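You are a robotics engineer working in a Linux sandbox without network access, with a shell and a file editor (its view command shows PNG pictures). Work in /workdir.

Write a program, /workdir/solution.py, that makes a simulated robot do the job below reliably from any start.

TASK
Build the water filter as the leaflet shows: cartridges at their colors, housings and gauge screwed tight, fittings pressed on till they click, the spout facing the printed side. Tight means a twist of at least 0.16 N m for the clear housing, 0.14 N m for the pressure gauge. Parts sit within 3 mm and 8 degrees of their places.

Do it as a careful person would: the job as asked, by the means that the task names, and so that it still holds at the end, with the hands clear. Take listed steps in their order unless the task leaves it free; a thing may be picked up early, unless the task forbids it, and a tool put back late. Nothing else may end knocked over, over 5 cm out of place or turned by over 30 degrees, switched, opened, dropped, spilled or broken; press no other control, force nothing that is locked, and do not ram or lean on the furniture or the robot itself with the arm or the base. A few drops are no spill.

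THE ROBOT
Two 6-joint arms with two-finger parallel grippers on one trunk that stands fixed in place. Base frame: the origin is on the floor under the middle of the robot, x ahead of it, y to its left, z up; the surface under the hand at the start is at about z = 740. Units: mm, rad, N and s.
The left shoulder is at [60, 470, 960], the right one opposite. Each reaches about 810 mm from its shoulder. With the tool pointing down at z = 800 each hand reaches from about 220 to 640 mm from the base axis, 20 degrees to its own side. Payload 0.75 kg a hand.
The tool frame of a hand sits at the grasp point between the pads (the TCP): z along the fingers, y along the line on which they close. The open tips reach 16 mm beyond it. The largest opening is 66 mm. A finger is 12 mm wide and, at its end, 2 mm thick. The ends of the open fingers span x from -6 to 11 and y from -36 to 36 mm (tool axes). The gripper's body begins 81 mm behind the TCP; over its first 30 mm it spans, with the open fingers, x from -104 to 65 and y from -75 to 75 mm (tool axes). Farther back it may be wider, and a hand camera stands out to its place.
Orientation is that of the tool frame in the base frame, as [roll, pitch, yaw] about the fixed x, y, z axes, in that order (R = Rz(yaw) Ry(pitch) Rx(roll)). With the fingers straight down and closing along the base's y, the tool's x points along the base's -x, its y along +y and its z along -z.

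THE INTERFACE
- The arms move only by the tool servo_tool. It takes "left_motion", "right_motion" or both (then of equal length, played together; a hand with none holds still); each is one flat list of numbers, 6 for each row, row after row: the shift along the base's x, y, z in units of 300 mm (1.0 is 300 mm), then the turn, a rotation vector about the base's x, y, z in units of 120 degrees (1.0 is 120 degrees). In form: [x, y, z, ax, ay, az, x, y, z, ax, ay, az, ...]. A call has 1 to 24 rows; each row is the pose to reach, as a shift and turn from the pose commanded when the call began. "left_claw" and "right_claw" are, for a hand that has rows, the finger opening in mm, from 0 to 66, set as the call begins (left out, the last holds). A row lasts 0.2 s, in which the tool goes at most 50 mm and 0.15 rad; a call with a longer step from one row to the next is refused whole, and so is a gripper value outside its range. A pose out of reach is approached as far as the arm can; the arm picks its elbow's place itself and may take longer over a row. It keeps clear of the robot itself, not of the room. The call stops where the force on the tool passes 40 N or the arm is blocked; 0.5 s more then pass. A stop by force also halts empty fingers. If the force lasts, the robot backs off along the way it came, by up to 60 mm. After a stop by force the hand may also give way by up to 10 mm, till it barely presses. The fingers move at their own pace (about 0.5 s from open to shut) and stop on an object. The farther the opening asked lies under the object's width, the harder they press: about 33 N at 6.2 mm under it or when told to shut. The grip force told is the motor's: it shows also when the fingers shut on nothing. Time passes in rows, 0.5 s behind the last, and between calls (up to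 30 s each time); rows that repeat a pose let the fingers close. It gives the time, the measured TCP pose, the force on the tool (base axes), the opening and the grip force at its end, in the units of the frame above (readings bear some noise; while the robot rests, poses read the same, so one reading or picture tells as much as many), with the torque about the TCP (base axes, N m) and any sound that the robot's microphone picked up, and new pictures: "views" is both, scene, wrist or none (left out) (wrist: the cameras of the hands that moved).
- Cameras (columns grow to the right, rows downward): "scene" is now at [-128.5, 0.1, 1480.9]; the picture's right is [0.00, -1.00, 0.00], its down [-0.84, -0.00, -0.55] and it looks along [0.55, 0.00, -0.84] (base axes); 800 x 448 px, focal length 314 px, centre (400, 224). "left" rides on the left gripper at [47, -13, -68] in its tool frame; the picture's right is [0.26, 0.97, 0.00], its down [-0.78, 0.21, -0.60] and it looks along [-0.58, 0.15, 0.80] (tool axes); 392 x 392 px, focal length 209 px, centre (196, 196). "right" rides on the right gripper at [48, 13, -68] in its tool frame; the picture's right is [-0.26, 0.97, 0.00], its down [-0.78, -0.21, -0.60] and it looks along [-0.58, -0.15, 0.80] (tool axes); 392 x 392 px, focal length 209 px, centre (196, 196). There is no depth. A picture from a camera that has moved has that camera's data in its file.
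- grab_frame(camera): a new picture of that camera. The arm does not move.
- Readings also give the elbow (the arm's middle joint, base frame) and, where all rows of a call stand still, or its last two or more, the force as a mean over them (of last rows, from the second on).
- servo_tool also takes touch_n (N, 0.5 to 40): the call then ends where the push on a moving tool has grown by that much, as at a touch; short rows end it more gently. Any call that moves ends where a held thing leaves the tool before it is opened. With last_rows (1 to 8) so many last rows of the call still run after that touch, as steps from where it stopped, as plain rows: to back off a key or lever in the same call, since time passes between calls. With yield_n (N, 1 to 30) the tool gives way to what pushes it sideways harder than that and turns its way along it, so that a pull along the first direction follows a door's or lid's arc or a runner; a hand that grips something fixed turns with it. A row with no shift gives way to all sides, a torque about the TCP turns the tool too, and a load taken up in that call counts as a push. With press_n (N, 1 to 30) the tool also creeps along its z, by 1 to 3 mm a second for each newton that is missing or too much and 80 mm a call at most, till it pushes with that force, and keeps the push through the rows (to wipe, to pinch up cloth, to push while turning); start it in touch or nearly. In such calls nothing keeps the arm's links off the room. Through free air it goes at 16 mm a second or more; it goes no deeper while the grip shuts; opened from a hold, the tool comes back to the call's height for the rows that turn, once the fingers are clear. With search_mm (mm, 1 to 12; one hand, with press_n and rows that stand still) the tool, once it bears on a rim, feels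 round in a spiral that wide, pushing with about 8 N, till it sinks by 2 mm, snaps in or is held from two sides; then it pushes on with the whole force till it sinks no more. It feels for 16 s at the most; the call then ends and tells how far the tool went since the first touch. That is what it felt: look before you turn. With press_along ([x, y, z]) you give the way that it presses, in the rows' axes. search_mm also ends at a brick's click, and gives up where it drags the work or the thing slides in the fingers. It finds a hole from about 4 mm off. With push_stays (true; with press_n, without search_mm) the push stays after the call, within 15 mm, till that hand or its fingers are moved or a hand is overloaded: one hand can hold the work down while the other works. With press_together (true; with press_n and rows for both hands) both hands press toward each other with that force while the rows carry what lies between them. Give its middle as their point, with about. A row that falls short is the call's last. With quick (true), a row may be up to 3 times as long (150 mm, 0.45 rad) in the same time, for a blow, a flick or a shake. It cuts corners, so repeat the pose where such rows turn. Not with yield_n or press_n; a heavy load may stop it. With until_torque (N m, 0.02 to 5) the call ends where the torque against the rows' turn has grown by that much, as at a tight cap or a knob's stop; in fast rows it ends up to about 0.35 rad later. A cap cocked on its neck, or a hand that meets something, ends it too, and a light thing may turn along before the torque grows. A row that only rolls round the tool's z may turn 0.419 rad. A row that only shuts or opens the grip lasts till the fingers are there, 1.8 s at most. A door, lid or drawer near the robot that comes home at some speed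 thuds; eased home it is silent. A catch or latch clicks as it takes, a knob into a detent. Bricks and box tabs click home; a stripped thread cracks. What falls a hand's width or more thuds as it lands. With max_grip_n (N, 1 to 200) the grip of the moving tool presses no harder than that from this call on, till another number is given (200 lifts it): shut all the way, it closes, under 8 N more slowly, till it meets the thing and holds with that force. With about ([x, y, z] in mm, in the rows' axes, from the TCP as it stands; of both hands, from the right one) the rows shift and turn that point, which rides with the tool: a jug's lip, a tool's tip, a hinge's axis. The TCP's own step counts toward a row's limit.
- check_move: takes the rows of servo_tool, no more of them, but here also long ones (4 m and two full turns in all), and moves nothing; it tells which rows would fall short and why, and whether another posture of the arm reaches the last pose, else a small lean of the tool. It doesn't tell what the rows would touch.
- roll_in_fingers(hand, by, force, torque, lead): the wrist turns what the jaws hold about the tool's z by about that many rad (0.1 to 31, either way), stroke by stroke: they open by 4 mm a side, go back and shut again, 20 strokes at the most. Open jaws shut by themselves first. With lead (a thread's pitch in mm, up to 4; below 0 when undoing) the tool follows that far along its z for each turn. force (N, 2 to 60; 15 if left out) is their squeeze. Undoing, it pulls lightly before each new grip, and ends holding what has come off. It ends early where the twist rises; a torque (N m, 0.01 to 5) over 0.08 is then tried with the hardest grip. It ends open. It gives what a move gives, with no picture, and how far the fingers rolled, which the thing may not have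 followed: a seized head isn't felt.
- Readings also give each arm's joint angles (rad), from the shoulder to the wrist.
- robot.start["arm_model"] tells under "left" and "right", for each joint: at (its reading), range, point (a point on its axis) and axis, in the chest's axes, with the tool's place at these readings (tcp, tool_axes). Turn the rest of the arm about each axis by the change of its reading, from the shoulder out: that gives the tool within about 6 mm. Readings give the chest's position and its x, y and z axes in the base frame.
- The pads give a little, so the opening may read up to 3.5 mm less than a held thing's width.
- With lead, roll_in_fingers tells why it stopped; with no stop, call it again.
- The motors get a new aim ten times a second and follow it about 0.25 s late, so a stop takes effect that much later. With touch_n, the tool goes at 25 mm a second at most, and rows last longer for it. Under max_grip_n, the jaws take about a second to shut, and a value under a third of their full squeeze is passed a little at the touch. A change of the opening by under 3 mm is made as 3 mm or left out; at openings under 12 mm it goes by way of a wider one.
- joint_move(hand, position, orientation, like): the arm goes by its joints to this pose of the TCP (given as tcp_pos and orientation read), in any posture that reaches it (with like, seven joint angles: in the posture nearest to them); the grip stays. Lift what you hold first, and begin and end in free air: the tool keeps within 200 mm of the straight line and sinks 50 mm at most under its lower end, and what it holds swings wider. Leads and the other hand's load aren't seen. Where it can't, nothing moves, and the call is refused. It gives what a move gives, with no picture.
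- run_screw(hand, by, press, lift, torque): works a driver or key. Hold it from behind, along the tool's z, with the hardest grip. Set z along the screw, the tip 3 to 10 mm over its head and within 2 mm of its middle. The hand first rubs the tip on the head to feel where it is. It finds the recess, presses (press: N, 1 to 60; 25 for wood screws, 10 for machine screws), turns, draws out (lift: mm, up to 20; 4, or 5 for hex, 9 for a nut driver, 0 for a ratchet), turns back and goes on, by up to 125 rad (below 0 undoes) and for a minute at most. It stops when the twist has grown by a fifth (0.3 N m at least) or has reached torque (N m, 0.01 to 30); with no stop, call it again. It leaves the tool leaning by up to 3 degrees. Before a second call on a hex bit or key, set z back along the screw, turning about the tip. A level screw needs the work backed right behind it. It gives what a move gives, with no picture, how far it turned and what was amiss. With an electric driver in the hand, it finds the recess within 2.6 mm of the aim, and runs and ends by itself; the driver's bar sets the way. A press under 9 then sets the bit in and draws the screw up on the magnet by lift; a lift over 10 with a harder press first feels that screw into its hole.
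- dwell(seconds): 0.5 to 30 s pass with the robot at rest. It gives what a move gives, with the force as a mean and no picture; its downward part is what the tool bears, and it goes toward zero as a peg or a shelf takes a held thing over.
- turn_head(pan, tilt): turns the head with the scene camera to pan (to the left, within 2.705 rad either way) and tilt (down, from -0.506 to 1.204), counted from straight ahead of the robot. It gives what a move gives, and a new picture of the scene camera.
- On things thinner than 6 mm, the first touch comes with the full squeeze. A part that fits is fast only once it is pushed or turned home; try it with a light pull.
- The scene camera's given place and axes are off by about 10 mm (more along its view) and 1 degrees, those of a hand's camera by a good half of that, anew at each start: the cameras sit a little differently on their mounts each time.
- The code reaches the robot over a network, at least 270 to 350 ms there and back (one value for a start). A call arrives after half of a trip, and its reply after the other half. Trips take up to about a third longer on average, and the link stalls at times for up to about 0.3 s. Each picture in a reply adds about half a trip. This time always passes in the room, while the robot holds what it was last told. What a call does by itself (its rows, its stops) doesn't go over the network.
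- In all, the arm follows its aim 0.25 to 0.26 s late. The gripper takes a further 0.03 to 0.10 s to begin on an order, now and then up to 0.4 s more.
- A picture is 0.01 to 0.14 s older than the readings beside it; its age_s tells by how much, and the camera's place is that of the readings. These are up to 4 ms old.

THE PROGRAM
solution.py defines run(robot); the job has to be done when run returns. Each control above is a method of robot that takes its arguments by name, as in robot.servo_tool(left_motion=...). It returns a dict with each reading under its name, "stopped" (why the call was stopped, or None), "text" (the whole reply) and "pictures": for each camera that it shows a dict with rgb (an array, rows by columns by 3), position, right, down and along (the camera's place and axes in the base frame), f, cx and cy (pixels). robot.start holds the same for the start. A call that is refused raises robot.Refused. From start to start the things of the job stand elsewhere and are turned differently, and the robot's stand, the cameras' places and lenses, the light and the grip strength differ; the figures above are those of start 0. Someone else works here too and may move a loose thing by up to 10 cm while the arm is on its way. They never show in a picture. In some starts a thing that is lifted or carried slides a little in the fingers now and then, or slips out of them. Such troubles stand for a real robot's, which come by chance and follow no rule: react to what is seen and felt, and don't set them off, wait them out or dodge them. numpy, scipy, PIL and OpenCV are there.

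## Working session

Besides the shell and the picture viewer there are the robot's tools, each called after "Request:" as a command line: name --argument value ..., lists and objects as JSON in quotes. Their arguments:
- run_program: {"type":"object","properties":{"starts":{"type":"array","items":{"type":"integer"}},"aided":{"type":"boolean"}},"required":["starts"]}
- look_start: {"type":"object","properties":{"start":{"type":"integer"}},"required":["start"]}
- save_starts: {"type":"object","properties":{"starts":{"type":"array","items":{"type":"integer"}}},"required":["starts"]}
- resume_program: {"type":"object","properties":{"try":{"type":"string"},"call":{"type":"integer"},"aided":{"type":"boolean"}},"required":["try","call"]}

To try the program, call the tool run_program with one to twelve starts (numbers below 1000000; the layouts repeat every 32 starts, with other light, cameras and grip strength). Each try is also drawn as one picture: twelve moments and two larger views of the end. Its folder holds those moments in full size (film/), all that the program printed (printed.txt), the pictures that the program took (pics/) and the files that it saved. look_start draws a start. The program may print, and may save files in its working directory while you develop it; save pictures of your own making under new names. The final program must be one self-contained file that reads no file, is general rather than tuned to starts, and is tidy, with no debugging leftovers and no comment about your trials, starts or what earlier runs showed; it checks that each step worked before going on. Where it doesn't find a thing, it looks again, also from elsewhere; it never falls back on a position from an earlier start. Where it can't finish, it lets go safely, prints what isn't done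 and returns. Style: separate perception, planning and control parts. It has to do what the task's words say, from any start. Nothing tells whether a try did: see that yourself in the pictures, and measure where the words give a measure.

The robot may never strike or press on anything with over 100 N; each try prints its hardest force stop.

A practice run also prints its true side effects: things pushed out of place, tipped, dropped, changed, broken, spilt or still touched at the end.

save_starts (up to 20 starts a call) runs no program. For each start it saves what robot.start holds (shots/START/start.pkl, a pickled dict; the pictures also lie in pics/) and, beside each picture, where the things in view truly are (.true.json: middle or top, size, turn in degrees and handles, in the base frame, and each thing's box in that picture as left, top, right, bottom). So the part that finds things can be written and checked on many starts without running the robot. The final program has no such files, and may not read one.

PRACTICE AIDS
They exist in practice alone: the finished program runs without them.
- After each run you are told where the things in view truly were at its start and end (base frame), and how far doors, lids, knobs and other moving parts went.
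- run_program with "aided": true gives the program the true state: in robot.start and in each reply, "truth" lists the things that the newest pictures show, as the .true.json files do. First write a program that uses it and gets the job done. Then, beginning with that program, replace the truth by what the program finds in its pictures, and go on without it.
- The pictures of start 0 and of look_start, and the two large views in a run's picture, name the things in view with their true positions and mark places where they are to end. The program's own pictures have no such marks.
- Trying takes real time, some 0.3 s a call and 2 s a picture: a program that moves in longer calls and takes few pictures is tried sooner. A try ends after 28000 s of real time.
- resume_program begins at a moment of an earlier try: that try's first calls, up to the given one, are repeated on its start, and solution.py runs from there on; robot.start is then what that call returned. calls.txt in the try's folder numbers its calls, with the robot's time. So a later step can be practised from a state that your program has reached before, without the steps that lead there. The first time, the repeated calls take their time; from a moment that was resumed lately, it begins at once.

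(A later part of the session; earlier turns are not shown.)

```bash
cd /workdir && cat src/00_geometry.py src/10_models.py src/12_parts.py
```

```text
"""Builds the three-stage water filter with two arms, as its leaflet shows.

The file has five parts: models (shapes and arm kinematics), perception (what is where), planning
(which hand, which grasp, which way), control (moving the soft arms precisely) and the job itself.
Lengths are in mm, angles in rad, forces in N; poses are 4x4 matrices.
"""
from dataclasses import dataclass, field
from functools import cache, cached_property
from itertools import product

import cv2
import numpy as np
from scipy.optimize import nnls
from scipy.spatial import ConvexHull
from scipy.spatial.transform import Rotation

DEG = np.pi / 180
TABLE_Z = 740.0
HANDS = ('left', 'right')


# ======================================================================================== geometry

def pose(x=0.0, y=0.0, z=0.0):
    """A pure shift; like the turns below it takes arrays and then gives arrays of poses."""
    out = np.zeros(np.broadcast(x, y, z).shape + (4, 4)) + np.eye(4)
    out[..., 0, 3], out[..., 1, 3], out[..., 2, 3] = x, y, z
    return out


def _turn(angle, i, j):
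    out = np.zeros(np.shape(angle) + (4, 4)) + np.eye(4)
    out[..., i, i] = out[..., j, j] = np.cos(angle)
    out[..., j, i] = np.sin(angle)
    out[..., i, j] = -out[..., j, i]
    return out


def rot_x(angle):
    return _turn(angle, 1, 2)


def rot_y(angle):
    return _turn(angle, 2, 0)


def rot_z(angle):
    return _turn(angle, 0, 1)


def frame(axes, origin):
    out = np.eye(4)
    out[:3, :3], out[:3, 3] = axes, origin
    return out


def inverse(T):
    return np.linalg.inv(T)


def carry(T, points):
    """Points given in the frame T, expressed in its parent frame."""
    return np.asarray(points, float) @ np.swapaxes(T[..., :3, :3], -1, -2) + (
        T[..., None, :3, 3] if np.ndim(points) > 1 else T[..., :3, 3])


def rotation_vector(R):
    return Rotation.from_matrix(R[:3, :3]).as_rotvec()


def twist(six):
    """The pose with the given shift and rotation vector."""
    return frame(cv2.Rodrigues(np.array(six[3:], float))[0], six[:3])


def between(A, B):
    """Shift and rotation vector that lead from A to B, in the axes of A."""
    step = inverse(A) @ B
    return np.r_[step[:3, 3], rotation_vector(step)]


def blend(A, B, share):
    return A @ twist(between(A, B) * share)


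def raised(T, height):
    return pose(z=height) @ T


def backed(T, distance):
    return T @ pose(z=-distance)


def on_table(x, y, yaw=0.0):
    return pose(x, y, TABLE_Z) @ rot_z(yaw)


def heading(T):
    return np.arctan2(T[..., 1, 0], T[..., 0, 0])


def wrapped(angle):
    return (angle + np.pi) % (2 * np.pi) - np.pi


def length(vectors):
    return np.linalg.norm(vectors, axis=-1)


def spread(shift, turn):
    """Covariance of a small pose error from its deviations in mm and in degrees."""
    return np.diag(np.r_[np.ones(3) * shift, np.ones(3) * turn * DEG] ** 2)


def covariance_at(T, covariance):
    """A pose's covariance as it shows in the frame T that is fixed to it."""
    R = T[:3, :3].T
    A = np.block([[R, R @ np.cross(T[:3, 3], np.eye(3))], [0 * R, R]])
    return A @ covariance @ A.T


# ========================================================================================== models

SHOULDER = {'left': pose(60, 470, 960), 'right': pose(60, -470, 960)}
JOINT_SIGN = {'left': np.array([-1, 1, 1, -1, 1, -1]), 'right': np.ones(6)}
JOINT_LOW = np.array([-3.054, -1.815, 0.035, -3.054, -1.832, -3.054])
JOINT_HIGH = np.array([3.054, 1.2217, 3.106, 3.054, 2.199, 3.054])
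ELBOW_OFFSET, LINK, HAND_LENGTH = 60.0, 300.0, 200.0
MAX_OPENING = 66.0


def links(q):
    """Frames of the six links and of the tool, seen from the shoulder."""
    q = np.moveaxis(np.asarray(q), -1, 0)
    waist = rot_z(q[0])
    upper = waist @ rot_y(q[1])
    fore = upper @ pose(ELBOW_OFFSET, 0, LINK) @ rot_y(q[2])
    roll = fore @ pose(z=LINK) @ rot_z(q[3])
    pitch = roll @ rot_y(q[4])
    hand = pitch @ rot_z(q[5])
    return waist, upper, fore, roll, pitch, hand, hand @ pose(z=HAND_LENGTH)


def forward(q):
    return links(q)[-1]


def solve_arm(T):
    """Joint angles (elbow up, wrist bent down) for tool poses seen from the shoulder; NaN out of reach."""
    wrist = T[..., :3, 3] - HAND_LENGTH * T[..., :3, 2]
    upper, offset = np.hypot(ELBOW_OFFSET, LINK), np.arctan2(ELBOW_OFFSET, LINK)
    cosine = (length(wrist) ** 2 - upper ** 2 - LINK ** 2) / (2 * upper * LINK)
    bend = np.arccos(np.where(np.abs(cosine) <= 1, cosine, np.nan))
    q1 = np.arctan2(wrist[..., 1], wrist[..., 0])
    q2 = (np.arctan2(length(wrist[..., :2]), wrist[..., 2]) - offset
          - np.arctan2(LINK * np.sin(bend), upper + LINK * np.cos(bend)))
    q3 = bend + offset
    M = rot_y(-q2 - q3) @ rot_z(-q1) @ T
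    return np.stack([q1, q2, q3, np.arctan2(M[..., 1, 2], M[..., 0, 2]), np.arccos(np.clip(M[..., 2, 2], -1, 1)),
                     np.arctan2(M[..., 2, 1], -M[..., 2, 0])], -1)


def joint_axes(q):
    frames = links(q)
    axes = np.array([F[:3, k] for F, k in zip(frames, (2, 1, 1, 2, 1, 2))])
    return axes, np.array([F[:3, 3] for F in frames[:6]]), frames


def jacobian(q, point=(0, 0, 0)):
    """Shift of a point of the tool, and turn of the tool, for each joint's motion."""
    axes, origins, frames = joint_axes(q)
    return np.vstack([np.cross(axes, carry(frames[-1], point) - origins).T, axes.T])


def gravity_torques(q):
    axes, origins, frames = joint_axes(q)
    torques = np.zeros(6)
    for kg, link, centre in ((0.79, 1, (20, 0, 227)), (0.74, 2, (0, 0, 186)), (0.115, 4, (0, 0, 45)),
                             (0.75, 5, (-10, 0, 100))):
        moments = np.cross(carry(frames[link], centre) - origins, (0, 0, -9.81e-3 * kg))
        torques[:link + 1] += (axes * moments).sum(1)[:link + 1]
    return torques


@dataclass(eq=False)
class Solid:
    """A convex piece of a thing. Only sharp ones have an outline that can be measured."""
    vertices: np.ndarray
    material: str
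    sharp: bool = True

    @cached_property
    def planes(self):
        return np.unique(ConvexHull(self.vertices).equations.round(5), axis=0)

    def moved(self, T):
        return Solid(carry(T, self.vertices), self.material, self.sharp)


def box(xs, ys, zs, material, sharp=True):
    return Solid(np.array(list(product(xs, ys, zs)), float), material, sharp)


def drum(radius, bottom, top, material, chamfer=0.0, x=0.0, y=0.0, sharp=True, sides=32):
    """An upright cylinder whose upper edge may be chamfered."""
    rings = [(bottom, radius), (top - chamfer, radius)] + [(top, radius - chamfer)] * (chamfer > 0)
    angles = np.arange(sides) * 2 * np.pi / sides
    scale = 2 / (1 + np.cos(np.pi / sides))
    return Solid(np.array([(x + scale * r * np.cos(a), y + scale * r * np.sin(a), z) for z, r in rings for a in angles]),
                 material, sharp)


def rod(radius, start, end, material):
    """A cylinder between two points (x, z) of the xz plane."""
    step = np.subtract(end, start)
    return drum(radius, 0, length(step), material, sides=16).moved(pose(start[0], 0, start[1]) @ rot_y(np.arctan2(*step)))


def surface_points(solids, gap):
    """Points all over the solids, about `gap` apart; corners come first."""
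    points = [solid.vertices for solid in solids]
    for solid in solids:
        for corners in solid.vertices[ConvexHull(solid.vertices).simplices]:
            n = int(np.ptp(corners, axis=0).max() / gap * 1.5) + 1
            points.append(np.array([(i, j, n - i - j) for i in range(n + 1) for j in range(n + 1 - i)]) @ corners / n)
    points = np.vstack(points)
    return points[np.unique(np.round(points / gap), axis=0, return_index=True)[1]]


def finger_solids(opening):
    """The ends of both fingers in the tool frame, and masks for their upper parts."""
    tip = [(8.5, 0, 16.4), (-1.3, 0, 16.4), (8.5, 1.8, 16.4), (-1.3, 2, 16.4), (13, 2, -8), (-9.3, 2.2, -8),
           (13, 11, -8), (-9.3, 11, -8), (18.7, 4, -32), (-18.3, 4.6, -32), (18.7, 22, -32), (-18.3, 19, -32)]
    root = [(x, y, z) for xs, ys, z in (((-20, 22), (1, 22), -24), ((-32, 34), (1, 32), -44), ((-30, 32), (1, 34), -62))
            for x in xs for y in ys]
    return [Solid((np.array(corners) + (0, opening / 2, 0)) * (1, side, 1), material, material != 'mask')
            for corners, material in ((tip, 'black'), (root, 'mask')) for side in (-1, 1)]


HAND_BODY = [box((-36, 30), (-78, 78), (-110, -70), 'mask'), box((-114, -36), (-24, 24), (-150, -92), 'mask'),
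             drum(15, -27, 27, 'mask', sides=12).moved(pose(50, 0, -82) @ rot_x(np.pi / 2)),
             drum(38, -245, -110, 'mask', sides=8)]
TCP = np.zeros(3)
PAD = np.array([3.6, 0, 11.0])
FINGERTIP = np.array([3.6, 0, 16.4])

PLATE_TOP, BOSS_TOP, POST_TOP, PORT_TOP = 26.0, 40.0, 70.0, 39.0
POSTS = [(x, 28.0) for x in (-88.0, 0.0, 88.0)]
PORTS = [(x, -44.0) for x in (-124.0, -62.0, 0.0, 62.0, 124.0)]


def base_solids():
    plate = [(sx * (150 - inset), sy * (68 - inset), z) for sx in (-1, 1) for sy in (-1, 1)
             for z, inset in ((3, 1.5), (4.5, 0), (PLATE_TOP - 1.5, 0), (PLATE_TOP, 1.5))]
    return ([Solid(np.array(plate), 'white')]
            + [box((x - 34, x + 34), (-22, -6), (PLATE_TOP, PLATE_TOP + 0.1), colour)
               for x, colour in ((0, 'black'), (88, 'orange'))]
            + [drum(23, PLATE_TOP, BOSS_TOP, 'white', 0, *post) for post in POSTS]
            + [drum(5.9, BOSS_TOP, POST_TOP, 'grey', 2, *post) for post in POSTS]
            + [drum(4.9, PLATE_TOP, PORT_TOP, 'brass' if k == 1 else 'grey', 1.5, *port) for k, port in enumerate(PORTS)])


def ring_solids(outer, inner, bottom, top, material, pieces=12):
    arcs = (np.arange(pieces)[:, None] + np.linspace(0, 1, 4)) * 2 * np.pi / pieces
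    return [Solid(np.array([(r * np.cos(a), r * np.sin(a), z) for z in (bottom, top)
                            for r, angles in ((outer, arc), (inner, arc[[0, -1]])) for a in angles]), material)
            for arc in arcs]


def spout_solids(hub=16.0, hub_top=23.0, tube=3.5, straight=103.5, bend=24.0, end=9.5):
    arch = [(bend * (1 - np.cos(a)), straight + bend * np.sin(a)) for a in np.linspace(0, np.pi, 7)]
    line = [(0, hub_top)] + arch + [(2 * bend, straight - end)]
    return [drum(hub, 0, hub_top, 'steel', 1)] + [rod(tube, a, b, 'steel') for a, b in zip(line, line[1:])]


def lying(height, middle, pitch=0.0, roll=0.0):
    """A part on its side, its axis along x; the point at `middle` on its axis is `height` over the origin."""
    return pose(z=height) @ rot_y(np.pi / 2 + pitch) @ rot_z(np.pi / 2 + roll) @ pose(z=-middle)


@dataclass(eq=False)
class Kind:
    """A sort of thing. Its frame has z up and its origin under its axis, as it sits in the filter."""
    name: str
    solids: list
    rests: list = field(default_factory=lambda: [np.eye(4)])
    round: bool = True
    least_share: float = 0.55

    @cached_property
    def vertices(self):
        return np.vstack([solid.vertices for solid in self.solids])

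    @cached_property
    def skin(self):
        return surface_points(self.solids, 10)

    @cached_property
    def height(self):
        return self.vertices[:, 2].max()

    @cached_property
    def radius(self):
        return length(self.vertices[:, :2]).max()

    def alike(self, T, count=24):
        """All poses that put this sort of thing into the same space as T does."""
        return T[..., None, :, :] @ rot_z(np.linspace(0, 2 * np.pi, count if self.round else 1, endpoint=False))

    def yaws(self, rest):
        """The turns on the table that look different."""
        if self.round and abs(rest[2, 2]) > 0.99:
            return np.zeros(1)
        extent = length(carry(rest, self.vertices)[:, :2]).max()
        return np.linspace(0, 2 * np.pi, 4 * int(2 + extent / 9), endpoint=False)


def cartridge(colour):
    return Kind(colour + ' cartridge', [drum(19.8, 0, 90, colour, 1), drum(7, 90, 90.05, 'mask', sharp=False)])


BASE = Kind('filter base', base_solids(), round=False)
SEAL = Kind('rubber seal', [drum(15, 0, 9, 'black', 0.7)])
CAP = Kind('blue cap', [drum(23.5, 0, 9, 'blue', 1), drum(11, 9, 17, 'blue')])
CARTRIDGES = [cartridge(colour) for colour in ('white', 'black', 'orange')]
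RED_CAP = Kind('red port cap', [drum(10, 0, 19, 'red', 1.5)])
KNOB = Kind('green flow knob', [drum(15.8, 0, 22, 'green', 1.5)])
GAUGE = Kind('pressure gauge', [drum(8.5, 0, 18.5, 'brass'), drum(20, 18.5, 32.4, 'black', 1), drum(18, 32.4, 32.5, 'white')])
ELBOW = Kind('inlet elbow', [drum(10.6, 0, 29.7, 'grey', 0.7), rod(7, (0, 20.7), (23.4, 20.7), 'grey'),
                             rod(5.5, (23.4, 20.7), (27.8, 20.7), 'blue')],
             [np.eye(4), lying(10.6, 15, roll=-9 * DEG), lying(10.6, 15, roll=189 * DEG)], round=False)
HOUSING = Kind('clear housing', ring_solids(28.8, 26.4, 0, 17.8, 'white')
               + [drum(28, 17.8, 108, 'clear', sharp=False), drum(28.8, 108, 130.8, 'white', 1.5)],
               [np.eye(4), lying(28.8, 65.4)])
SPOUT = Kind('spout', spout_solids(), [np.eye(4), lying(13, 60, 6.5 * DEG), lying(13, 60, 6.5 * DEG, np.pi)],
             round=False, least_share=0.4)
LEAFLET = Kind('leaflet', [box((0, 3), (-210, 210), zs, material, material != 'mask').moved(rot_y(28 * DEG))
                           for zs, material in (((0, 110), 'white'), ((110, 302), 'mask'))]
               + [box((8, 150), (-210, 210), (0, 3), 'mask', False)], round=False)
TABLE = Kind('table', [box((-360, 360), (-650, 650), (-1, 0), 'wood')], round=False)
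PLATFORM = box((-300, 183), (-700, 700), (765, 833), 'mask', False)
PARTS = [CARTRIDGES[2], CARTRIDGES[0], *[HOUSING] * 3, CARTRIDGES[1], *[CAP] * 3, GAUGE, KNOB, RED_CAP, SPOUT, ELBOW,
         *[SEAL] * 3]


@dataclass(eq=False)
class Thing:
    """One real thing and where it is believed to be; `mount` is its pose on the base once it sits there."""
    kind: Kind
    pose: np.ndarray = None
    rest: int = 0
    doubt: float = 0.0
    mount: np.ndarray = None

    @property
    def spot(self):
        """Its place on the table: the frame that its rest pose is given in."""
        return self.pose @ inverse(self.kind.rests[self.rest])

    @property
    def pieces(self):
        return [(solid, self.pose) for solid in self.kind.solids]


@dataclass(eq=False)
class Place:
    """Where a part belongs on the base, and how it is fixed there.

    The heights are those of its lower end: where it meets the base, where it is let go, where it lodges by itself.
    """
    kind: Kind
    xy: tuple
    entry: float
    release: float
    lodge: float
    fixing: str = ''
    yaw: float = 0.0
    part: Thing = None
    done: bool = False

    def mount(self, z):
        return pose(*self.xy, z) @ rot_z(self.yaw)

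    def __str__(self):
        return self.kind.name + (f' of stage {POSTS.index(self.xy) + 1}' if self.xy in POSTS else '')


def leaflet_steps():
    """The places in the order of the leaflet."""
    return ([Place(ELBOW, PORTS[0], PORT_TOP, 27, 27, 'press', np.pi),
             Place(RED_CAP, PORTS[2], PORT_TOP, 27, 27, 'press'),
             Place(KNOB, PORTS[3], PORT_TOP, 27, 27, 'press'),
             Place(GAUGE, PORTS[1], PORT_TOP, 32, 31, 'screw')]
            + [Place(SEAL, post, POST_TOP, 44, BOSS_TOP) for post in POSTS]
            + [Place(kind, post, POST_TOP, 51, 49) for post, kind in zip(POSTS, CARTRIDGES)]
            + [Place(CAP, post, 139, 135, 133.5) for post in POSTS]
            + [Place(HOUSING, post, 143, 37, 35.5, 'screw') for post in POSTS]
            + [Place(SPOUT, PORTS[4], PORT_TOP, 27, 27, 'press', -np.pi / 2)])
```

```bash
cd /workdir && cat src/20_view.py src/22_calibration.py
```

```text
# ====================================================================================== perception

# Each material's colour next to that of the table: mean and deviation of (log brightness, red - blue, green excess).
MATERIALS = {
    'wood': ((-0.05, 0.0, 0.0), (0.25, 0.07, 0.025)),
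    'white': ((0.70, -0.44, 0.01), (0.22, 0.08, 0.03)),
    'grey': ((0.20, -0.52, 0.0), (0.28, 0.08, 0.03)),
    'black': ((-0.72, -0.34, 0.0), (0.30, 0.12, 0.04)),
    'blue': ((-0.05, -1.35, -0.04), (0.25, 0.25, 0.06)),
    'red': ((-0.35, 0.55, -0.40), (0.35, 0.18, 0.09)),
    'green': ((-0.25, -0.73, 0.48), (0.33, 0.17, 0.11)),
    'orange': ((0.10, 0.65, 0.05), (0.30, 0.22, 0.05)),
    'brass': ((-0.15, 0.50, 0.22), (0.40, 0.25, 0.08)),
    'steel': ((0.30, -0.32, 0.02), (0.35, 0.12, 0.03)),
    'clear': ((0.20, -0.36, 0.01), (0.20, 0.09, 0.03)),
}
COLOUR_AXES = np.array([[1 / 3, 1, -0.5], [1 / 3, 0, 1], [1 / 3, -1, -0.5]], np.float32)
EDGE_WEIGHTS = np.array([0.7, 0.8, 0.9], np.float32)
NEAR_PLANE = 10.0


def colour_of(rgb):
    return np.log(np.asarray(rgb, np.float32) + 12) @ COLOUR_AXES


@dataclass
class Fit:
    """A pose found from an outline, its covariance (own axes), and how much of the outline was really there."""
    pose: np.ndarray
    covariance: np.ndarray
    share: float
    points: int


class View:
    """One picture. `locate` gives its camera's pose; `screens` are (solid, pose) pairs of the robot that may show."""

    def __init__(self, picture, locate, screens):
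        self.image = cv2.GaussianBlur(np.asarray(picture['rgb'], np.float32), (0, 0), 0.6)
        self.size = np.array(self.image.shape[1::-1])
        self.focal, self.centre = picture['f'], np.array([picture['cx'], picture['cy']]) - 0.5
        self.locate, self.camera = locate, locate()
        self._screens = [(solid, self.local(T)) for solid, T in screens]
        self.wood = None
        self.cover = np.ones(self.image.shape[:2], np.float32)
        self._likeness = {}

    @property
    def screens(self):
        return [(solid, self.camera @ T) for solid, T in self._screens]

    def local(self, T):
        return inverse(self.camera) @ T

    def project(self, local_points):
        return local_points[..., :2] / np.maximum(local_points[..., 2:], 1e-6) * self.focal + self.centre

    def pixel(self, points):
        return self.project(carry(inverse(self.camera), points))

    def rays(self, pixels):
        return np.concatenate([(pixels - self.centre) / self.focal, np.ones(pixels.shape[:-1] + (1,))], -1)

    def on_plane(self, pixels, z):
        rays = self.rays(np.asarray(pixels, float)) @ self.camera[:3, :3].T
        return self.camera[:3, 3] + rays * ((z - self.camera[2, 3]) / np.minimum(rays[..., 2:], -1e-3))

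    def contains(self, pixels, border=0):
        return ((pixels >= border) & (pixels <= self.size - 1 - border)).all(-1)

    def contour(self, solid, local_pose):
        """The corners of a solid's silhouette in order: in the camera's frame and in pixels."""
        points = carry(local_pose, solid.vertices)
        front = points[:, 2] >= NEAR_PLANE
        if not front.any():
            return None
        if not front.all():
            a, b = points[front][:, None], points[~front][None]
            cuts = a + (b - a) * (a[..., 2:] - NEAR_PLANE) / (a[..., 2:] - b[..., 2:])
            points = np.vstack([points[front], cuts.reshape(-1, 3)])
        pixels = self.project(points)
        order = cv2.convexHull(pixels.astype(np.float32), returnPoints=False)[:, 0]
        return points[order], pixels[order]

    # ---- regions: which pixels look like a material, and where a shape matches them

    def paint(self, canvas, solid, local_pose, value, shrink=1, corner=(0, 0)):
        contour = self.contour(solid, local_pose)
        if contour is not None:
            pixels = (contour[1] + 0.5) / shrink - 0.5 - corner
            cv2.fillConvexPoly(canvas, (pixels.clip(-3e4, 3e4) * 16).round().astype(np.int32), value, shift=4)

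    def mask(self, pieces, margin=0):
        canvas = np.zeros(self.cover.shape, np.uint8)
        for solid, T in pieces:
            self.paint(canvas, solid, self.local(T), 1)
        return cv2.dilate(canvas, np.ones((2 * margin + 1,) * 2, np.uint8)) > 0

    def ignore(self, mask):
        self.restore(self.cover * ~mask)

    def restore(self, cover):
        self.cover = cover
        self._likeness = {key: value for key, value in self._likeness.items() if key[1] is None}

    @cached_property
    def colours(self):
        return colour_of(self.image)

    def density(self, material):
        mean, deviation = np.array(MATERIALS[material], np.float32)
        distance = (((self.colours - self.wood - mean) / deviation) ** 2).sum(-1)
        return (1 + distance / 12) ** -7.5

    def likeness(self, material, shrink=None):
        """How surely each pixel shows the material; when shrunk, ignored pixels count as nothing."""
        key = material, shrink
        if key not in self._likeness:
            if key == ('any', None):
                self._likeness[key] = np.ones_like(self.cover)
            elif shrink is None:
                own = self.density(material)
                self._likeness[key] = own / (own + (material != 'wood') * self.density('wood') + 0.02)
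            else:
                self._likeness[key] = cv2.resize(self.likeness(material) * self.cover, None, fx=1 / shrink,
                                                 fy=1 / shrink, interpolation=cv2.INTER_AREA)
        return self._likeness[key]

    def match(self, solids, T, reach):
        """Slides the shape by up to `reach` pixels; gives the best score (1 is perfect) and the pixel shift."""
        local = self.local(T)
        corners = carry(local, np.vstack([solid.vertices for solid in solids]))
        pixels = self.project(corners).clip(-60, self.size + 60)
        extent = np.ptp(pixels, axis=0)
        if corners[:, 2].min() < NEAR_PLANE or extent.min() < 1:
            return -1.0, np.zeros(2)
        shrink = 2 ** int(np.clip(np.log2(np.sqrt(extent.prod()) / 28), 0, 3))
        corner = np.floor(pixels.min(0) / shrink).astype(int) - 4
        width, height = (extent / shrink).astype(int) + 10
        materials = sorted({solid.material for solid in solids})
        labels = np.zeros((2 * height, 2 * width), np.uint8)
        centres = carry(T, np.array([solid.vertices.mean(0) for solid in solids]))
        for k in np.lexsort((-length(centres - self.camera[:3, 3]), np.round(centres[:, 2] / 3))):
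            self.paint(labels, solids[k], local, materials.index(solids[k].material) + 1, shrink / 2, 2 * corner)
        steps = int(reach / shrink) + 1
        window = (int(width + 2 * steps), int(height + 2 * steps))
        shift = np.array([[1, 0, steps - corner[0]], [0, 1, steps - corner[1]]], float)

        def correlate(image, template):
            small = cv2.resize(4 * template.astype(np.float32), (width, height), interpolation=cv2.INTER_AREA)
            return cv2.matchTemplate(cv2.warpAffine(image, shift, window, flags=cv2.INTER_NEAREST), small, cv2.TM_CCORR)

        scores, whole = 0.0, np.zeros(labels.shape)
        for k, material in enumerate(materials, 1):
            inside = (labels == k).astype(np.uint8)
            if material != 'mask' and inside.any():
                around = cv2.dilate(inside, np.ones((11, 11), np.uint8)) * (labels == 0)
                weight = np.sqrt(inside.sum())
                scores += correlate(self.likeness(material, shrink),
                                    inside / weight - around * weight / max(around.sum(), 5 * weight))
                whole += inside / weight
        if not whole.any():
            return -1.0, np.zeros(2)
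        scores /= 0.2 * whole.sum() + 0.8 * np.maximum(correlate(self.likeness('any', shrink), whole), 0.4 * whole.sum())
        _, best, _, place = cv2.minMaxLoc(scores)
        return best, (np.array(place) - steps) * shrink

    def slide(self, kind, rest, spot, reach):
        """Best match of a thing resting near `spot`: its score and its spot."""
        score, shift = self.match(kind.solids, spot @ kind.rests[rest], reach)
        middle = carry(spot @ kind.rests[rest], (0, 0, kind.height / 2))
        return score, pose(*(self.on_plane(self.pixel(middle) + shift, middle[2]) - middle)) @ spot

    def search(self, kind, centre, radius, rests=None, yaws=None, keep=6):
        """The best places for a thing on the table within `radius` of `centre`: (score, rest, spot)."""
        gap = 0.17 * length(self.camera[:3, 3] - (*centre, TABLE_Z))
        steps = np.arange(-round(radius / gap), round(radius / gap) + 1) * gap
        points = np.array([(centre[0] + dx, centre[1] + dy, TABLE_Z) for dx, dy in product(steps, steps)
                           if np.hypot(dx, dy) <= radius + gap / 2])
        evidence = cv2.dilate(sum(cv2.blur(self.likeness(material, 1), (3, 3)) for material in
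                                  {solid.material for solid in kind.solids} - {'mask'}), np.ones((65, 65), np.uint8))
        found = []
        for point, pixel in zip(points, self.pixel(points)):
            if self.contains(pixel, -25) and evidence[tuple(pixel.clip(0, self.size - 1).astype(int)[::-1])] > 0.4:
                reach = self.focal * min(radius, 0.6 * gap) / length(self.camera[:3, 3] - point)
                for rest in range(len(kind.rests)) if rests is None else rests:
                    for yaw in kind.yaws(kind.rests[rest]) if yaws is None else yaws:
                        found.append((*self.slide(kind, rest, on_table(*point[:2], yaw), reach), rest))
        found.sort(key=lambda item: -item[0])
        best = []
        for _, spot, rest in found:
            crowd = sum(length(spot[:2, 3] - other[:2, 3]) < 20 for _, _, other in best)
            if crowd < 4 and len(best) < 4 * keep and length(spot[:2, 3] - centre) < radius + 15:
                score, spot = self.slide(kind, rest, spot, 3)
                best.append((score, rest, spot))
        return sorted(best, key=lambda item: -item[0])

    # ---- edges: the exact pose of a shape from its outline

    def first_hits(self, pieces, pixels):
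        """For each pixel the index of the nearest of the pieces (solid, local pose), or -1."""
        rays = self.rays(pixels)
        depth, index = np.full(len(rays), np.inf), np.full(len(rays), -1)
        for k, (solid, T) in enumerate(pieces):
            points = carry(T, solid.vertices)
            flat = points[:, :2] / np.maximum(points[:, 2:], 1e-3)
            near = np.flatnonzero(((rays[:, :2] >= flat.min(0)) & (rays[:, :2] <= flat.max(0))).all(1))
            if len(near):
                normals = solid.planes[:, :3] @ T[:3, :3].T
                slope = rays[near] @ normals.T + 1e-12
                crossing = (normals @ T[:3, 3] - solid.planes[:, 3]) / slope
                entry = np.where(slope < 0, crossing, 0).max(1)
                hit = (entry < np.where(slope > 0, crossing, np.inf).min(1)) & (entry < depth[near])
                depth[near[hit]], index[near[hit]] = entry[hit], k
        return index

    def outline(self, solids, T, others):
        """Visible outline points: in the thing's frame, in pixels, their normals and the colour step across them."""
        local = self.local(T)
        pieces = [(solid, local) for solid in solids if solid.material != 'clear']
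        samples = [(np.zeros(0, int), np.zeros((0, 3)), np.zeros((0, 2)), np.zeros((0, 2)))]
        for k, (solid, _) in enumerate(pieces):
            contour = self.contour(solid, local) if solid.sharp else None
            if contour is None:
                continue
            corners, pixels = contour
            sides = np.roll(pixels, -1, 0) - pixels
            lengths = length(sides) + 1e-9
            ends = np.cumsum(lengths)
            along = np.arange(1.2, ends[-1], 2.5)
            i = np.searchsorted(ends, along)
            share = (1 - (ends[i] - along) / lengths[i])[:, None]
            a, b = corners[i], np.roll(corners, -1, 0)[i]
            points = ((1 - share) * a / a[:, 2:] + share * b / b[:, 2:]) / ((1 - share) / a[:, 2:] + share / b[:, 2:])
            sample = (np.full(len(i), k), points, pixels[i] + share * sides[i], sides[i, ::-1] * (1, -1) / lengths[i, None])
            samples.append([column[self.contains(sample[2], 4)] for column in sample])
        owner, points, pixels, normals = map(np.concatenate, zip(*samples))
        pieces += [(solid, self.local(place)) for solid, place in others if solid.material != 'clear']
        hits = self.first_hits(pieces, np.vstack([pixels + normals * step for step in (-2, -0.7, 0.7, 3)])).reshape(4, -1)
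        names = np.array([solid.material for solid, _ in pieces] + ['white' if solids[0].material == 'wood' else 'wood'])
        colours = np.array([MATERIALS.get(name, MATERIALS['wood'])[0] for name in names]) * EDGE_WEIGHTS
        step = colours[hits[2]] - colours[hits[1]]
        good = ((hits[1] == owner) & (length(step) > 0.15) & (names[hits[2]] == names[hits[3]])
                & (names[hits] != 'mask').all(0))
        return carry(inverse(local), points[good]), pixels[good], normals[good], step[good]

    def edge_offsets(self, pixels, normals, steps, reach):
        """How far along each normal the expected colour step really lies, and how clear it is."""
        offsets = np.arange(-reach - 2, reach + 2.01, 0.5)
        grid = pixels[:, None] + normals[:, None] * offsets[:, None]
        grids = [(grid + side * (normals[:, ::-1] * (-1, 1))[:, None]).astype(np.float32) for side in (-1, 0, 1)]
        rgb = sum(cv2.remap(self.image, g[..., 0], g[..., 1], cv2.INTER_LINEAR, borderMode=cv2.BORDER_REPLICATE)
                  for g in grids) / 3
        colours = colour_of(rgb) * EDGE_WEIGHTS
        change, offsets = colours[:, 4:] - colours[:, :-4], offsets[2:-2]
        size = length(steps)[:, None]
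        wanted = np.einsum('nsc,nc->ns', change, steps / size)
        clarity = (wanted - 0.5 * np.sqrt(np.maximum((change ** 2).sum(2) - wanted ** 2, 0))) / size
        peak = (wanted[:, 1:-1] >= wanted[:, 2:]) & (wanted[:, 1:-1] > wanted[:, :-2])
        merit = peak * clarity[:, 1:-1].clip(0, 0.5) * np.exp(-0.8 * (offsets[1:-1] / reach) ** 2)
        rows, best = np.arange(len(pixels)), merit.argmax(1) + 1
        around = rgb[rows[:, None], best[:, None] + np.arange(-1, 6)]
        rise = np.diff(np.einsum('nsc,nc->ns', around, around[:, -1] - around[:, 0])).clip(0) ** 2 + 1e-6
        return (offsets[best] + rise @ np.arange(-1.25, 1.3, 0.5) / rise.sum(1),
                ((clarity[rows, best] * (merit[rows, best - 1] > 0) - 0.06) / 0.2).clip(0, 1))

    def fit(self, solids, expected, covariance, others=(), start=None, reaches=(8, 5, 3, 2.5), tries=1, enough=0.88):
        """Fits the outline of the solids, given the expected pose and its covariance in the thing's own axes.

        While too little of the outline is met, it starts anew from a jittered pose.
        """
        best, dice = None, np.random.default_rng(0)
        start = expected if start is None else start
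        jitter = np.linalg.inv(np.linalg.inv(covariance) + np.linalg.inv(spread(6, 4)))
        for attempt in range(tries):
            offset = dice.multivariate_normal(np.zeros(6), jitter) * (attempt > 0)
            fit = self.converge(solids, expected, covariance, others, start @ twist(offset), reaches)
            if best is None or fit.share > best.share:
                best = fit
            if best.share >= enough:
                break
        return best

    def converge(self, solids, expected, covariance, others, T, reaches):
        prior = np.linalg.inv(covariance)
        for reach in reaches:
            points, pixels, normals, steps = self.outline(solids, T, others)
            if len(points) < 6:
                return Fit(expected, covariance, 0.0, 0)
            offsets, clarity = self.edge_offsets(pixels, normals, steps, reach)
            local = self.local(T)
            seen = carry(local, points)
            pull = (self.focal / seen[:, 2:] * np.c_[normals, -(normals * seen[:, :2]).sum(1) / seen[:, 2]]) @ local[:3, :3]
            J, error, move = np.c_[pull, np.cross(points, pull)], between(expected, T), np.zeros(6)
            for scale in np.geomspace(reach, max(reach / 5, 0.6), 6):
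                weights = clarity / (1 + ((offsets - J @ move) / scale) ** 2) ** 2 / max(scale, 1) ** 2
                information = J.T @ (J * weights[:, None]) + prior
                move = np.linalg.solve(information, J.T @ (weights * offsets) - prior @ error)
            T = T @ twist(move)
        good = (np.abs(offsets - J @ move) < 1) & (clarity > 0.2)
        return Fit(T, np.linalg.inv(information), good.mean(), int(good.sum()))


def tool_reading(reading, hand):
    return frame(Rotation.from_euler('xyz', reading[hand + '_orientation']).as_matrix(), reading[hand + '_tcp_pos'])


def joint_reading(reading, hand):
    """Joint angles, taken from the tool pose because that is given more finely than they are."""
    given = np.delete(reading[hand + '_joint angles'], 2) * JOINT_SIGN[hand]
    fine = solve_arm(inverse(SHOULDER[hand]) @ tool_reading(reading, hand))
    return fine if np.abs(fine - given).max() < 0.02 else given


def camera_reading(picture):
    return frame(np.array([picture['right'], picture['down'], picture['along']]).T, picture['position'])


class Calibration:
    """Kalman filter over the errors of arms and cameras, and over the pose of the filter base that reveals them.

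    Per arm: offsets of six joints, of the camera on its mount and of the shoulder.
    """
    ARM = np.r_[np.array([0.7, 0.5, 0.5, 2.5, 2.5, 2.5]) * DEG, 4, 4, 7, np.full(3, 0.7 * DEG),
                7, 5, 1.5, 0.3 * DEG, 0.3 * DEG, 1e-5]
    PRIOR = np.r_[ARM, ARM, 8, 8, 20, np.full(3, 0.9 * DEG), 60, 60, 0.2]
    FIRST = {'left': 0, 'right': 18}
    SCENE, BASE = slice(36, 42), slice(42, 45)

    def __init__(self, start):
        self.mounts = {hand: inverse(tool_reading(start, hand)) @ camera_reading(start['pictures'][hand]) for hand in HANDS}
        self.state = np.zeros(len(self.PRIOR))
        self.forget()

    def forget(self):
        self.covariance = np.diag(self.PRIOR ** 2)

    def loosen_base(self, shift, turn, spot=None):
        """The base may have moved by about that much (mm, degrees), maybe to a known spot."""
        if spot is not None:
            self.state[self.BASE] = *spot[:2, 3], heading(spot)
        self.covariance[self.BASE, self.BASE] += np.diag([shift, shift, turn * DEG]) ** 2

    def _six(self, hand, group):
        return self.state[self.FIRST[hand] + 6 * group:][:6]

    def shoulder(self, hand):
        return SHOULDER[hand] @ twist(self._six(hand, 2))

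    def tool(self, hand, q):
        """Where the tool truly is when the joints read q."""
        return self.shoulder(hand) @ forward(q + self._six(hand, 0))

    def joints(self, hand, T):
        """What the joints read when the tool truly is at T."""
        return solve_arm(inverse(self.shoulder(hand)) @ T) - self._six(hand, 0)

    def mount(self, hand):
        return self.mounts[hand] @ twist(self._six(hand, 1))

    def camera(self, hand, q):
        return self.tool(hand, q) @ self.mount(hand)

    def scene_camera(self, picture):
        return camera_reading(picture) @ twist(self.state[self.SCENE])

    @property
    def base(self):
        return on_table(*self.state[self.BASE])

    def sensitivity(self, predict):
        """How the pose that `predict` gives changes with each number of the state."""
        state, first, columns = self.state, predict(), []
        for step in np.diag(self.PRIOR * 1e-3):
            self.state = state + step
            columns.append(between(first, predict()) / step.sum())
        self.state = state
        return np.array(columns).T

    def observe(self, view, solids, predict, noise, least_share, **options):
        """Fits solids whose pose before the camera `predict` gives, and learns from the fit if it is a good one."""
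        A = self.sensitivity(predict)
        expected, doubt = view.camera @ predict(), A @ self.covariance @ A.T + noise
        fit = view.fit(solids, expected, doubt, **options)
        surprise = between(expected, fit.pose)
        if fit.share < least_share or fit.points < 40 or surprise @ np.linalg.solve(doubt, surprise) > 60:
            return None
        gain = self.covariance @ A.T @ np.linalg.inv(doubt)
        self.state = self.state + gain @ surprise
        self.covariance = self.covariance - gain @ (doubt - fit.covariance) @ gain.T
        view.camera = view.locate()
        return fit
```

```bash
cd /workdir && cat src/24_world.py src/30_space.py
```

```text
UNCONFIRMED = 25.0
WORK_AREA = (500, 50), 700


class World:
    """What is known of the table and the things on it."""

    def __init__(self, start):
        self.calibration = Calibration(start)
        self.table = Thing(TABLE)
        self.leaflet = Thing(LEAFLET)
        self.base = Thing(BASE)
        self.parts = [Thing(kind) for kind in PARTS]
        self.refuted = []
        self.wood = {}

    def loose(self, kind=None):
        return [thing for thing in self.parts if thing.mount is None and thing.pose is not None and kind in (None, thing.kind)]

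    def missing(self):
        return [thing for thing in self.parts if thing.pose is None]

    def pieces(self, without=()):
        things = [self.base, self.leaflet, *self.parts]
        return [piece for thing in things if thing.pose is not None and thing not in without for piece in thing.pieces]

    def lies_on_table(self, points, margin):
        return (np.abs(carry(inverse(self.table.pose), points)[..., :2]) < TABLE.vertices.max(0)[:2] - margin).all(-1)

    def view(self, reading, camera):
        """The picture of a reading, with the camera's true pose and the table's colour in it."""
        picture, screens = reading['pictures'][camera], [(PLATFORM, np.eye(4))]
        if camera in HANDS:
            q = joint_reading(reading, camera)
            screens += [(solid, self.calibration.tool(camera, q)) for solid in finger_solids(reading[camera + '_gripper_width'])]
            view = View(picture, lambda: self.calibration.camera(camera, q), screens)
        else:
            view = View(picture, lambda: self.calibration.scene_camera(picture), screens)
        view.ignore(view.mask(screens, 2))
        top = self.table.pieces if self.table.pose is not None else [(box((350, 700), (-450, 450), (-1, 0), 'wood'), on_table(0, 0))]
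        bare = view.mask(top) & ~view.mask(screens + self.pieces(), 4)
        if bare.sum() > 15000 or camera not in self.wood:
            self.wood[camera] = np.median(view.colours[bare if bare.any() else view.cover > 0], 0)
        view.wood = self.wood[camera]
        return view

    # ---- furniture, base and calibration

    def find_furniture(self, view):
        """Finds the leaflet and the table in an overview."""
        flat = spread((40, 40, 0.1), (0.01, 0.01, 5))
        found = view.search(LEAFLET, (730, 50), 300, yaws=np.arange(-40, 41, 4) * DEG)
        self.leaflet.pose = view.fit(LEAFLET.solids, found[0][2], flat).pose
        _, spot = max((view.slide(TABLE, 0, on_table(610, 0, yaw), 50) for yaw in np.arange(-20, 21, 2) * DEG),
                      key=lambda item: item[0])
        self.table.pose = view.fit(TABLE.solids, spot, flat, self.leaflet.pieces + view.screens,
                                   reaches=(24, 16, 10, 5, 3)).pose

    def move_base(self, shift, turn, spot=None):
        """The base may have moved by about that much (mm, degrees), maybe to a known spot."""
        self.calibration.loosen_base(shift, turn, spot)
        self.base.pose = self.calibration.base
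        for thing in self.parts:
            if thing.mount is not None:
                thing.pose = self.base.pose @ thing.mount

    def observe_base(self, view, least_share, **options):
        fit = self.calibration.observe(view, BASE.solids, lambda: inverse(view.locate()) @ self.calibration.base,
                                       spread(0.3, 0.1), least_share, others=self.pieces([self.base]) + view.screens, **options)
        self.move_base(0, 0)
        return fit is not None

    def search_base(self, view, centre, radius, yaws=None):
        """The spot at which the base, with what is built on it, fits the picture best."""
        mounted = [solid.moved(thing.mount) for thing in self.parts if thing.mount is not None for solid in thing.kind.solids]
        built = Kind(BASE.name, BASE.solids + mounted, round=False)
        spots = [spot @ turn for _, _, spot in view.search(built, centre, radius, yaws=yaws)[:4]
                 for turn in [np.eye(4)] + [rot_z(np.pi)] * (yaws is None)]
        fits = [view.fit(built.solids, spot, spread((10, 10, 3), (1, 1, 4)), view.screens) for spot in spots]
        best = max(fits, key=lambda fit: fit.share, default=None)
        return None if best is None else on_table(*best.pose[:2, 3], heading(best.pose))

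    def find_base(self, view):
        """Measures the base where it is believed to be; failing that, searches the picture for it."""
        if self.base.pose is not None:
            self.move_base(1, 0.4)
            if self.observe_base(view, 0.7, tries=3):
                return True
        before = self.calibration.state.copy(), self.calibration.covariance.copy()
        spot = self.search_base(view, (450, 50) if self.base.pose is None else self.base.pose[:2, 3], 200)
        if spot is None:
            return False
        self.move_base(10, 4, spot)
        if self.observe_base(view, 0.6, tries=3):
            return True
        self.calibration.state, self.calibration.covariance = before
        self.move_base(0, 0)
        return False

    def calibrate(self, overview, readings):
        """Learns the errors of arms and cameras from an overview and each hand's pictures; tells how many were of use."""
        calibration, used = self.calibration, {}
        for rough in (True, False):
            calibration.forget()
            self.observe_base(self.view(overview, 'scene'), 0.6)
            for hand, series in readings.items():
                view = self.view(series[0], hand)
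                view.image = np.mean([self.view(reading, hand).image for reading in series], 0)
                calibration.observe(view, finger_solids(series[0][hand + '_gripper_width']),
                                    lambda: inverse(calibration.mount(hand)), spread(0.1, 0.15), 0.6,
                                    reaches=(20, 14, 10, 6, 4, 2.5), tries=12, enough=0.95)
            for hand, series in readings.items():
                used[hand] = 0
                for reading in series:
                    view = self.view(reading, hand)
                    found = view.search(BASE, self.base.pose[:2, 3], 50,
                                        yaws=heading(self.base.pose) + np.array([-5, 0, 5]) * DEG) if rough else []
                    used[hand] += self.observe_base(view, 0.78, start=found[0][2] if found else None, tries=8,
                                                    reaches=(14, 10, 6, 4, 2.5) if rough else (5, 3, 2))
        return used

    # ---- parts

    def discover(self, view, centre, radius):
        """Looks for the parts whose places are not known, among the pixels that nothing else explains."""
        cover, found = view.cover.copy(), {}
        view.ignore(view.mask(self.pieces(), 1))
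        for least, thing in product((0.62, 0.45, 0.33), self.missing()):
            kind = thing.kind
            if thing.pose is not None:
                continue
            if kind not in found:
                found[kind] = [(rest, spot) for _, rest, spot in view.search(kind, centre, radius)
                               if self.lies_on_table(spot[:3, 3], 5) and not any(
                                   kind is other and length(spot[:2, 3] - xy) < 25 for other, xy in self.refuted)]
            ranked = [(*view.slide(kind, rest, spot, 1), rest) for rest, spot in found[kind][:8]]
            score, spot, rest = max(ranked, key=lambda item: item[0], default=(0, None, 0))
            if score > least:
                thing.pose, thing.rest, thing.doubt = spot @ kind.rests[rest], rest, UNCONFIRMED
                view.ignore(view.mask(thing.pieces, 1))
                del found[kind]
        view.restore(cover)

    def exposure(self, view, thing):
        """The share of the thing that the view should show."""
        points = carry(thing.pose, thing.kind.vertices[::7] * 0.9 + 0.1 * thing.kind.vertices.mean(0))
        pieces = [(solid, view.local(T)) for solid, T in thing.pieces + view.screens + self.pieces([thing])]
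        pixels = view.pixel(points)
        return np.mean(view.contains(pixels, 3) & (view.first_hits(pieces, pixels) < len(thing.pieces)))

    def review(self, view):
        """Checks in an overview that the loose parts are still in their places, and looks for those that are not."""
        gone = [thing for thing in self.loose() if self.exposure(view, thing) > 0.8
                and view.slide(thing.kind, thing.rest, thing.spot, 4)[0] < 0.3]
        for thing in gone:
            thing.pose = None
        self.discover(view, *WORK_AREA)

    def inspect(self, view, reach=380):
        """Measures the loose parts that a hand's camera sees well and that are not known as exactly yet."""
        for thing in self.loose():
            distance = length(view.camera[:3, 3] - thing.pose[:3, 3])
            if distance < min(reach, 120 * thing.doubt) and self.exposure(view, thing) > 0.8:
                self.refine(view, thing, thing.doubt)

    def refine(self, view, thing, radius):
        """Finds the thing near where it is believed to be and measures it by its outline. Gives the fit or None."""
        kind, others, cover = thing.kind, self.pieces([thing]), view.cover.copy()
        view.ignore(view.mask([(solid, T) for solid, T in others
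                               if length(carry(T, solid.vertices.mean(0))[:2] - thing.spot[:2, 3]) > 10], 1))
        if radius >= UNCONFIRMED:
            found = view.search(kind, thing.spot[:2, 3], radius)[:4]
        else:
            score, spot = view.slide(kind, thing.rest, thing.spot, 4)
            found = [(score, thing.rest, spot)]
        view.restore(cover)
        fits = []
        for score, rest, spot in found:
            if score > max(0.25, found[0][0] - 0.12):
                resting = kind.rests[rest]
                turns = len(kind.yaws(resting)) > 1
                fit = view.fit([solid.moved(resting) for solid in kind.solids], spot,
                               spread((5, 5, 0.3), (0.3, 0.3, 12 if turns else 0.01)), others + view.screens, tries=2)
                fits.append((fit.share + score, fit, rest))
        _, fit, rest = max(fits, key=lambda item: item[0], default=(0, None, 0))
        if fit is None or fit.share < kind.least_share or fit.points < 12:
            return None
        thing.pose, thing.rest = on_table(*fit.pose[:2, 3], heading(fit.pose)) @ kind.rests[rest], rest
        thing.doubt = length(view.camera[:3, 3] - fit.pose[:3, 3]) / 150
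        return fit

    def measure(self, view, thing, covariance, **options):
        """The pose of a part that is held or on the base, by its outline; None if it is not about where expected."""
        fit = view.fit(thing.kind.solids, thing.pose, covariance, self.pieces([thing]) + view.screens, **options)
        return fit if fit.share >= thing.kind.least_share and fit.points >= 12 else None


# ======================================================================================== planning

BODY_POINTS = surface_points(HAND_BODY, 20)
ROBOT_BULK = [(box((-300, 190), (-700, 700), (765, 838), 'mask'), np.eye(4))] + [
    (drum(105, -130, 60, 'mask'), SHOULDER[hand]) for hand in HANDS]


@cache
def finger_points(opening):
    tips, roots = finger_solids(opening)[:2], finger_solids(opening)[2:]
    return np.vstack([tips[0].vertices[:4], tips[1].vertices[:4], surface_points(tips, 8), surface_points(roots, 16)])


class Relief:
    """Height map of everything that the hands must keep off."""
    CELL, CORNER, SHAPE = 2.0, np.array([-100.0, -950.0]), (650, 950)

    def __init__(self, pieces):
        self.heights = np.zeros(self.SHAPE, np.float32)
        self._grown = {}
        for solid, T in [*pieces, *ROBOT_BULK]:
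            cells = self.cells(carry(T, solid.vertices))
            low = cells.min(0)
            inside = np.zeros(cells.max(0) - low + 1, np.uint8)
            cv2.fillConvexPoly(inside, cv2.convexHull((cells - low)[:, ::-1].astype(np.int32)), 1)
            cells = np.argwhere(inside) + low
            planes = solid.planes @ inverse(T)
            roofs = planes[planes[:, 2] > 0.25]
            tops = (-(roofs[:, 3] + (cells * self.CELL + self.CORNER) @ roofs[:, :2].T) / roofs[:, 2]).min(1)
            np.maximum.at(self.heights, tuple(cells.T), tops)

    def cells(self, points):
        return np.rint((points[..., :2] - self.CORNER) / self.CELL).astype(np.int32).clip(0, np.subtract(self.SHAPE, 1))

    def grown(self, margin):
        if margin not in self._grown:
            disc = cv2.getStructuringElement(cv2.MORPH_ELLIPSE, (2 * int(margin / self.CELL) + 1,) * 2)
            self._grown[margin] = cv2.dilate(self.heights, disc) + min(margin, 25)
        return self._grown[margin]

    def clear(self, points, margin, floor=0.0):
        """Whether all points (last but one axis) keep the margin from things, and `floor` from the table."""
        cells = self.cells(points)
        return (points[..., 2] > np.maximum(self.grown(margin)[cells[..., 0], cells[..., 1]], TABLE_Z + floor)).all(-1)

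    def room(self, T, opening):
        """For each tool pose: 0 if the hand would touch, 1 if it just fits, up to 3 if it has plenty of room."""
        grades = np.zeros(len(T), int)
        for first in range(0, len(T), 500):
            batch = T[first:first + 500].astype(np.float32)
            fingers, body = carry(batch, finger_points(round(opening))), carry(batch, BODY_POINTS)
            fits = self.clear(fingers, 2.5, 1.2) & self.clear(body, 8, 6)
            grades[first:first + 500] = fits * (1 + self.clear(fingers, 8) * 1 + self.clear(body, 22, 14))
        return grades


def posture_cost(q):
    """How poorly the arm works in these postures; infinite beyond its limits and near its singular ones."""
    elbow, wrist = q[..., 2], q[..., 4]
    usable = ((q > JOINT_LOW + 0.1) & (q < JOINT_HIGH - 0.1)).all(-1) & (elbow > 0.48) & (elbow < 2.75) & (wrist > 0.35)
    cost = (3 * (0.95 - elbow).clip(0) ** 2 + 2 * (0.7 - wrist).clip(0) ** 2 + (wrist - 1.7).clip(0)
            + 0.2 * q[..., 3] ** 2 + 0.02 * q[..., 5] ** 2)
    return np.where(usable, cost, np.inf)


def lean(T):
    """The angle between the fingers and straight down."""
    return np.arccos((-T[..., 2, 2]).clip(-1, 1))


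@dataclass(eq=False)
class Grasp:
    """A way to hold a part: the tool's pose in the part's frame, and whether it serves to put the part in place."""
    tool: np.ndarray
    width: float
    opening: float
    force: float
    final: bool


def pinches(kind, site, width, tilts, final=(-20, 45), floor=None, force=200.0, spare=8.0):
    """Grasps that close along the y axis of `site` and tilt about it. `floor` is a surface under the fingertips."""
    grasps = []
    for tilt in tilts:
        reach = 5.4 * np.cos(tilt * DEG) + 4.9 * abs(np.sin(tilt * DEG))
        rise = 0 if floor is None else max(0, floor + 1.8 + reach - site[2, 3])
        tool = site @ pose(z=rise) @ rot_y(np.pi - tilt * DEG) @ pose(*-PAD)
        points = np.c_[carry(inverse(tool), kind.skin), np.ones(len(kind.skin))]
        if all((points @ solid.planes.T).max(1).min() > 5 for solid in HAND_BODY):
            grasps.append(Grasp(tool, width, min(width + 2 * spare, MAX_OPENING), force,
                                final is not None and final[0] <= tilt <= final[1]))
    return grasps


@cache
def grasps_of(kind):
    upright, any_tilt, sides = range(-30, 61, 10), range(-130, 131, 10), (0, np.pi)
    if kind is SEAL:
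        return pinches(kind, pose(z=5), 30, upright, floor=0, force=5)
    if kind is CAP:
        return pinches(kind, pose(z=13), 22, upright, floor=9)
    if kind is HOUSING:
        return (pinches(kind, pose(z=119), 57.6, any_tilt, (-5, 25))
                + [grasp for z in (92, 62, 32, 9) for grasp in pinches(kind, pose(z=z), 56.5, any_tilt, None)])
    if kind is BASE:
        return [grasp for post in POSTS for turn in np.arange(0, 360, 15) * DEG
                for grasp in pinches(kind, pose(*post, 35) @ rot_z(turn), 46, range(0, 51, 10), floor=PLATE_TOP + 1.5)]
    if kind is ELBOW:
        return [grasp for side in sides for grasp in
                pinches(kind, pose(z=20.7) @ rot_z(side), 21.2, upright)
                + pinches(kind, pose(z=14.8) @ rot_z(side + 9 * DEG) @ rot_x(np.pi / 2), 29.7, range(0, 360, 15), None)
                + pinches(kind, pose(z=14.8) @ rot_z(side - 9 * DEG) @ rot_x(np.pi / 2), 29.7, range(0, 360, 15), None)
                + [grasp for roll in (-9 * DEG, 9 * DEG) for grasp in
                   pinches(kind, rot_z(roll) @ pose(8.6, 0, 20.7) @ rot_z(side + np.pi / 2), 38.4, any_tilt, None)]]
    if kind is SPOUT:
        hub_tilts = [sign * tilt for sign in (-1, 1) for tilt in (40, 45, 50, 55, 60, 80, 100, 120)]
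        return [grasp for side in sides for grasp in
                pinches(kind, pose(z=92) @ rot_z(side), 8, range(-20, 41, 10), (-10, 30), spare=12)
                + [grasp for turn in (-15 * DEG, 0, 15 * DEG) for grasp in
                   pinches(kind, pose(z=15) @ rot_z(side + np.pi / 2 + turn), 34, hub_tilts, None, spare=11)]]
    height = {GAUGE: 26, RED_CAP: 12, KNOB: 14}.get(kind, 72)
    return pinches(kind, pose(z=height), 2 * kind.radius, upright if len(kind.rests) == 1 else any_tilt)
```

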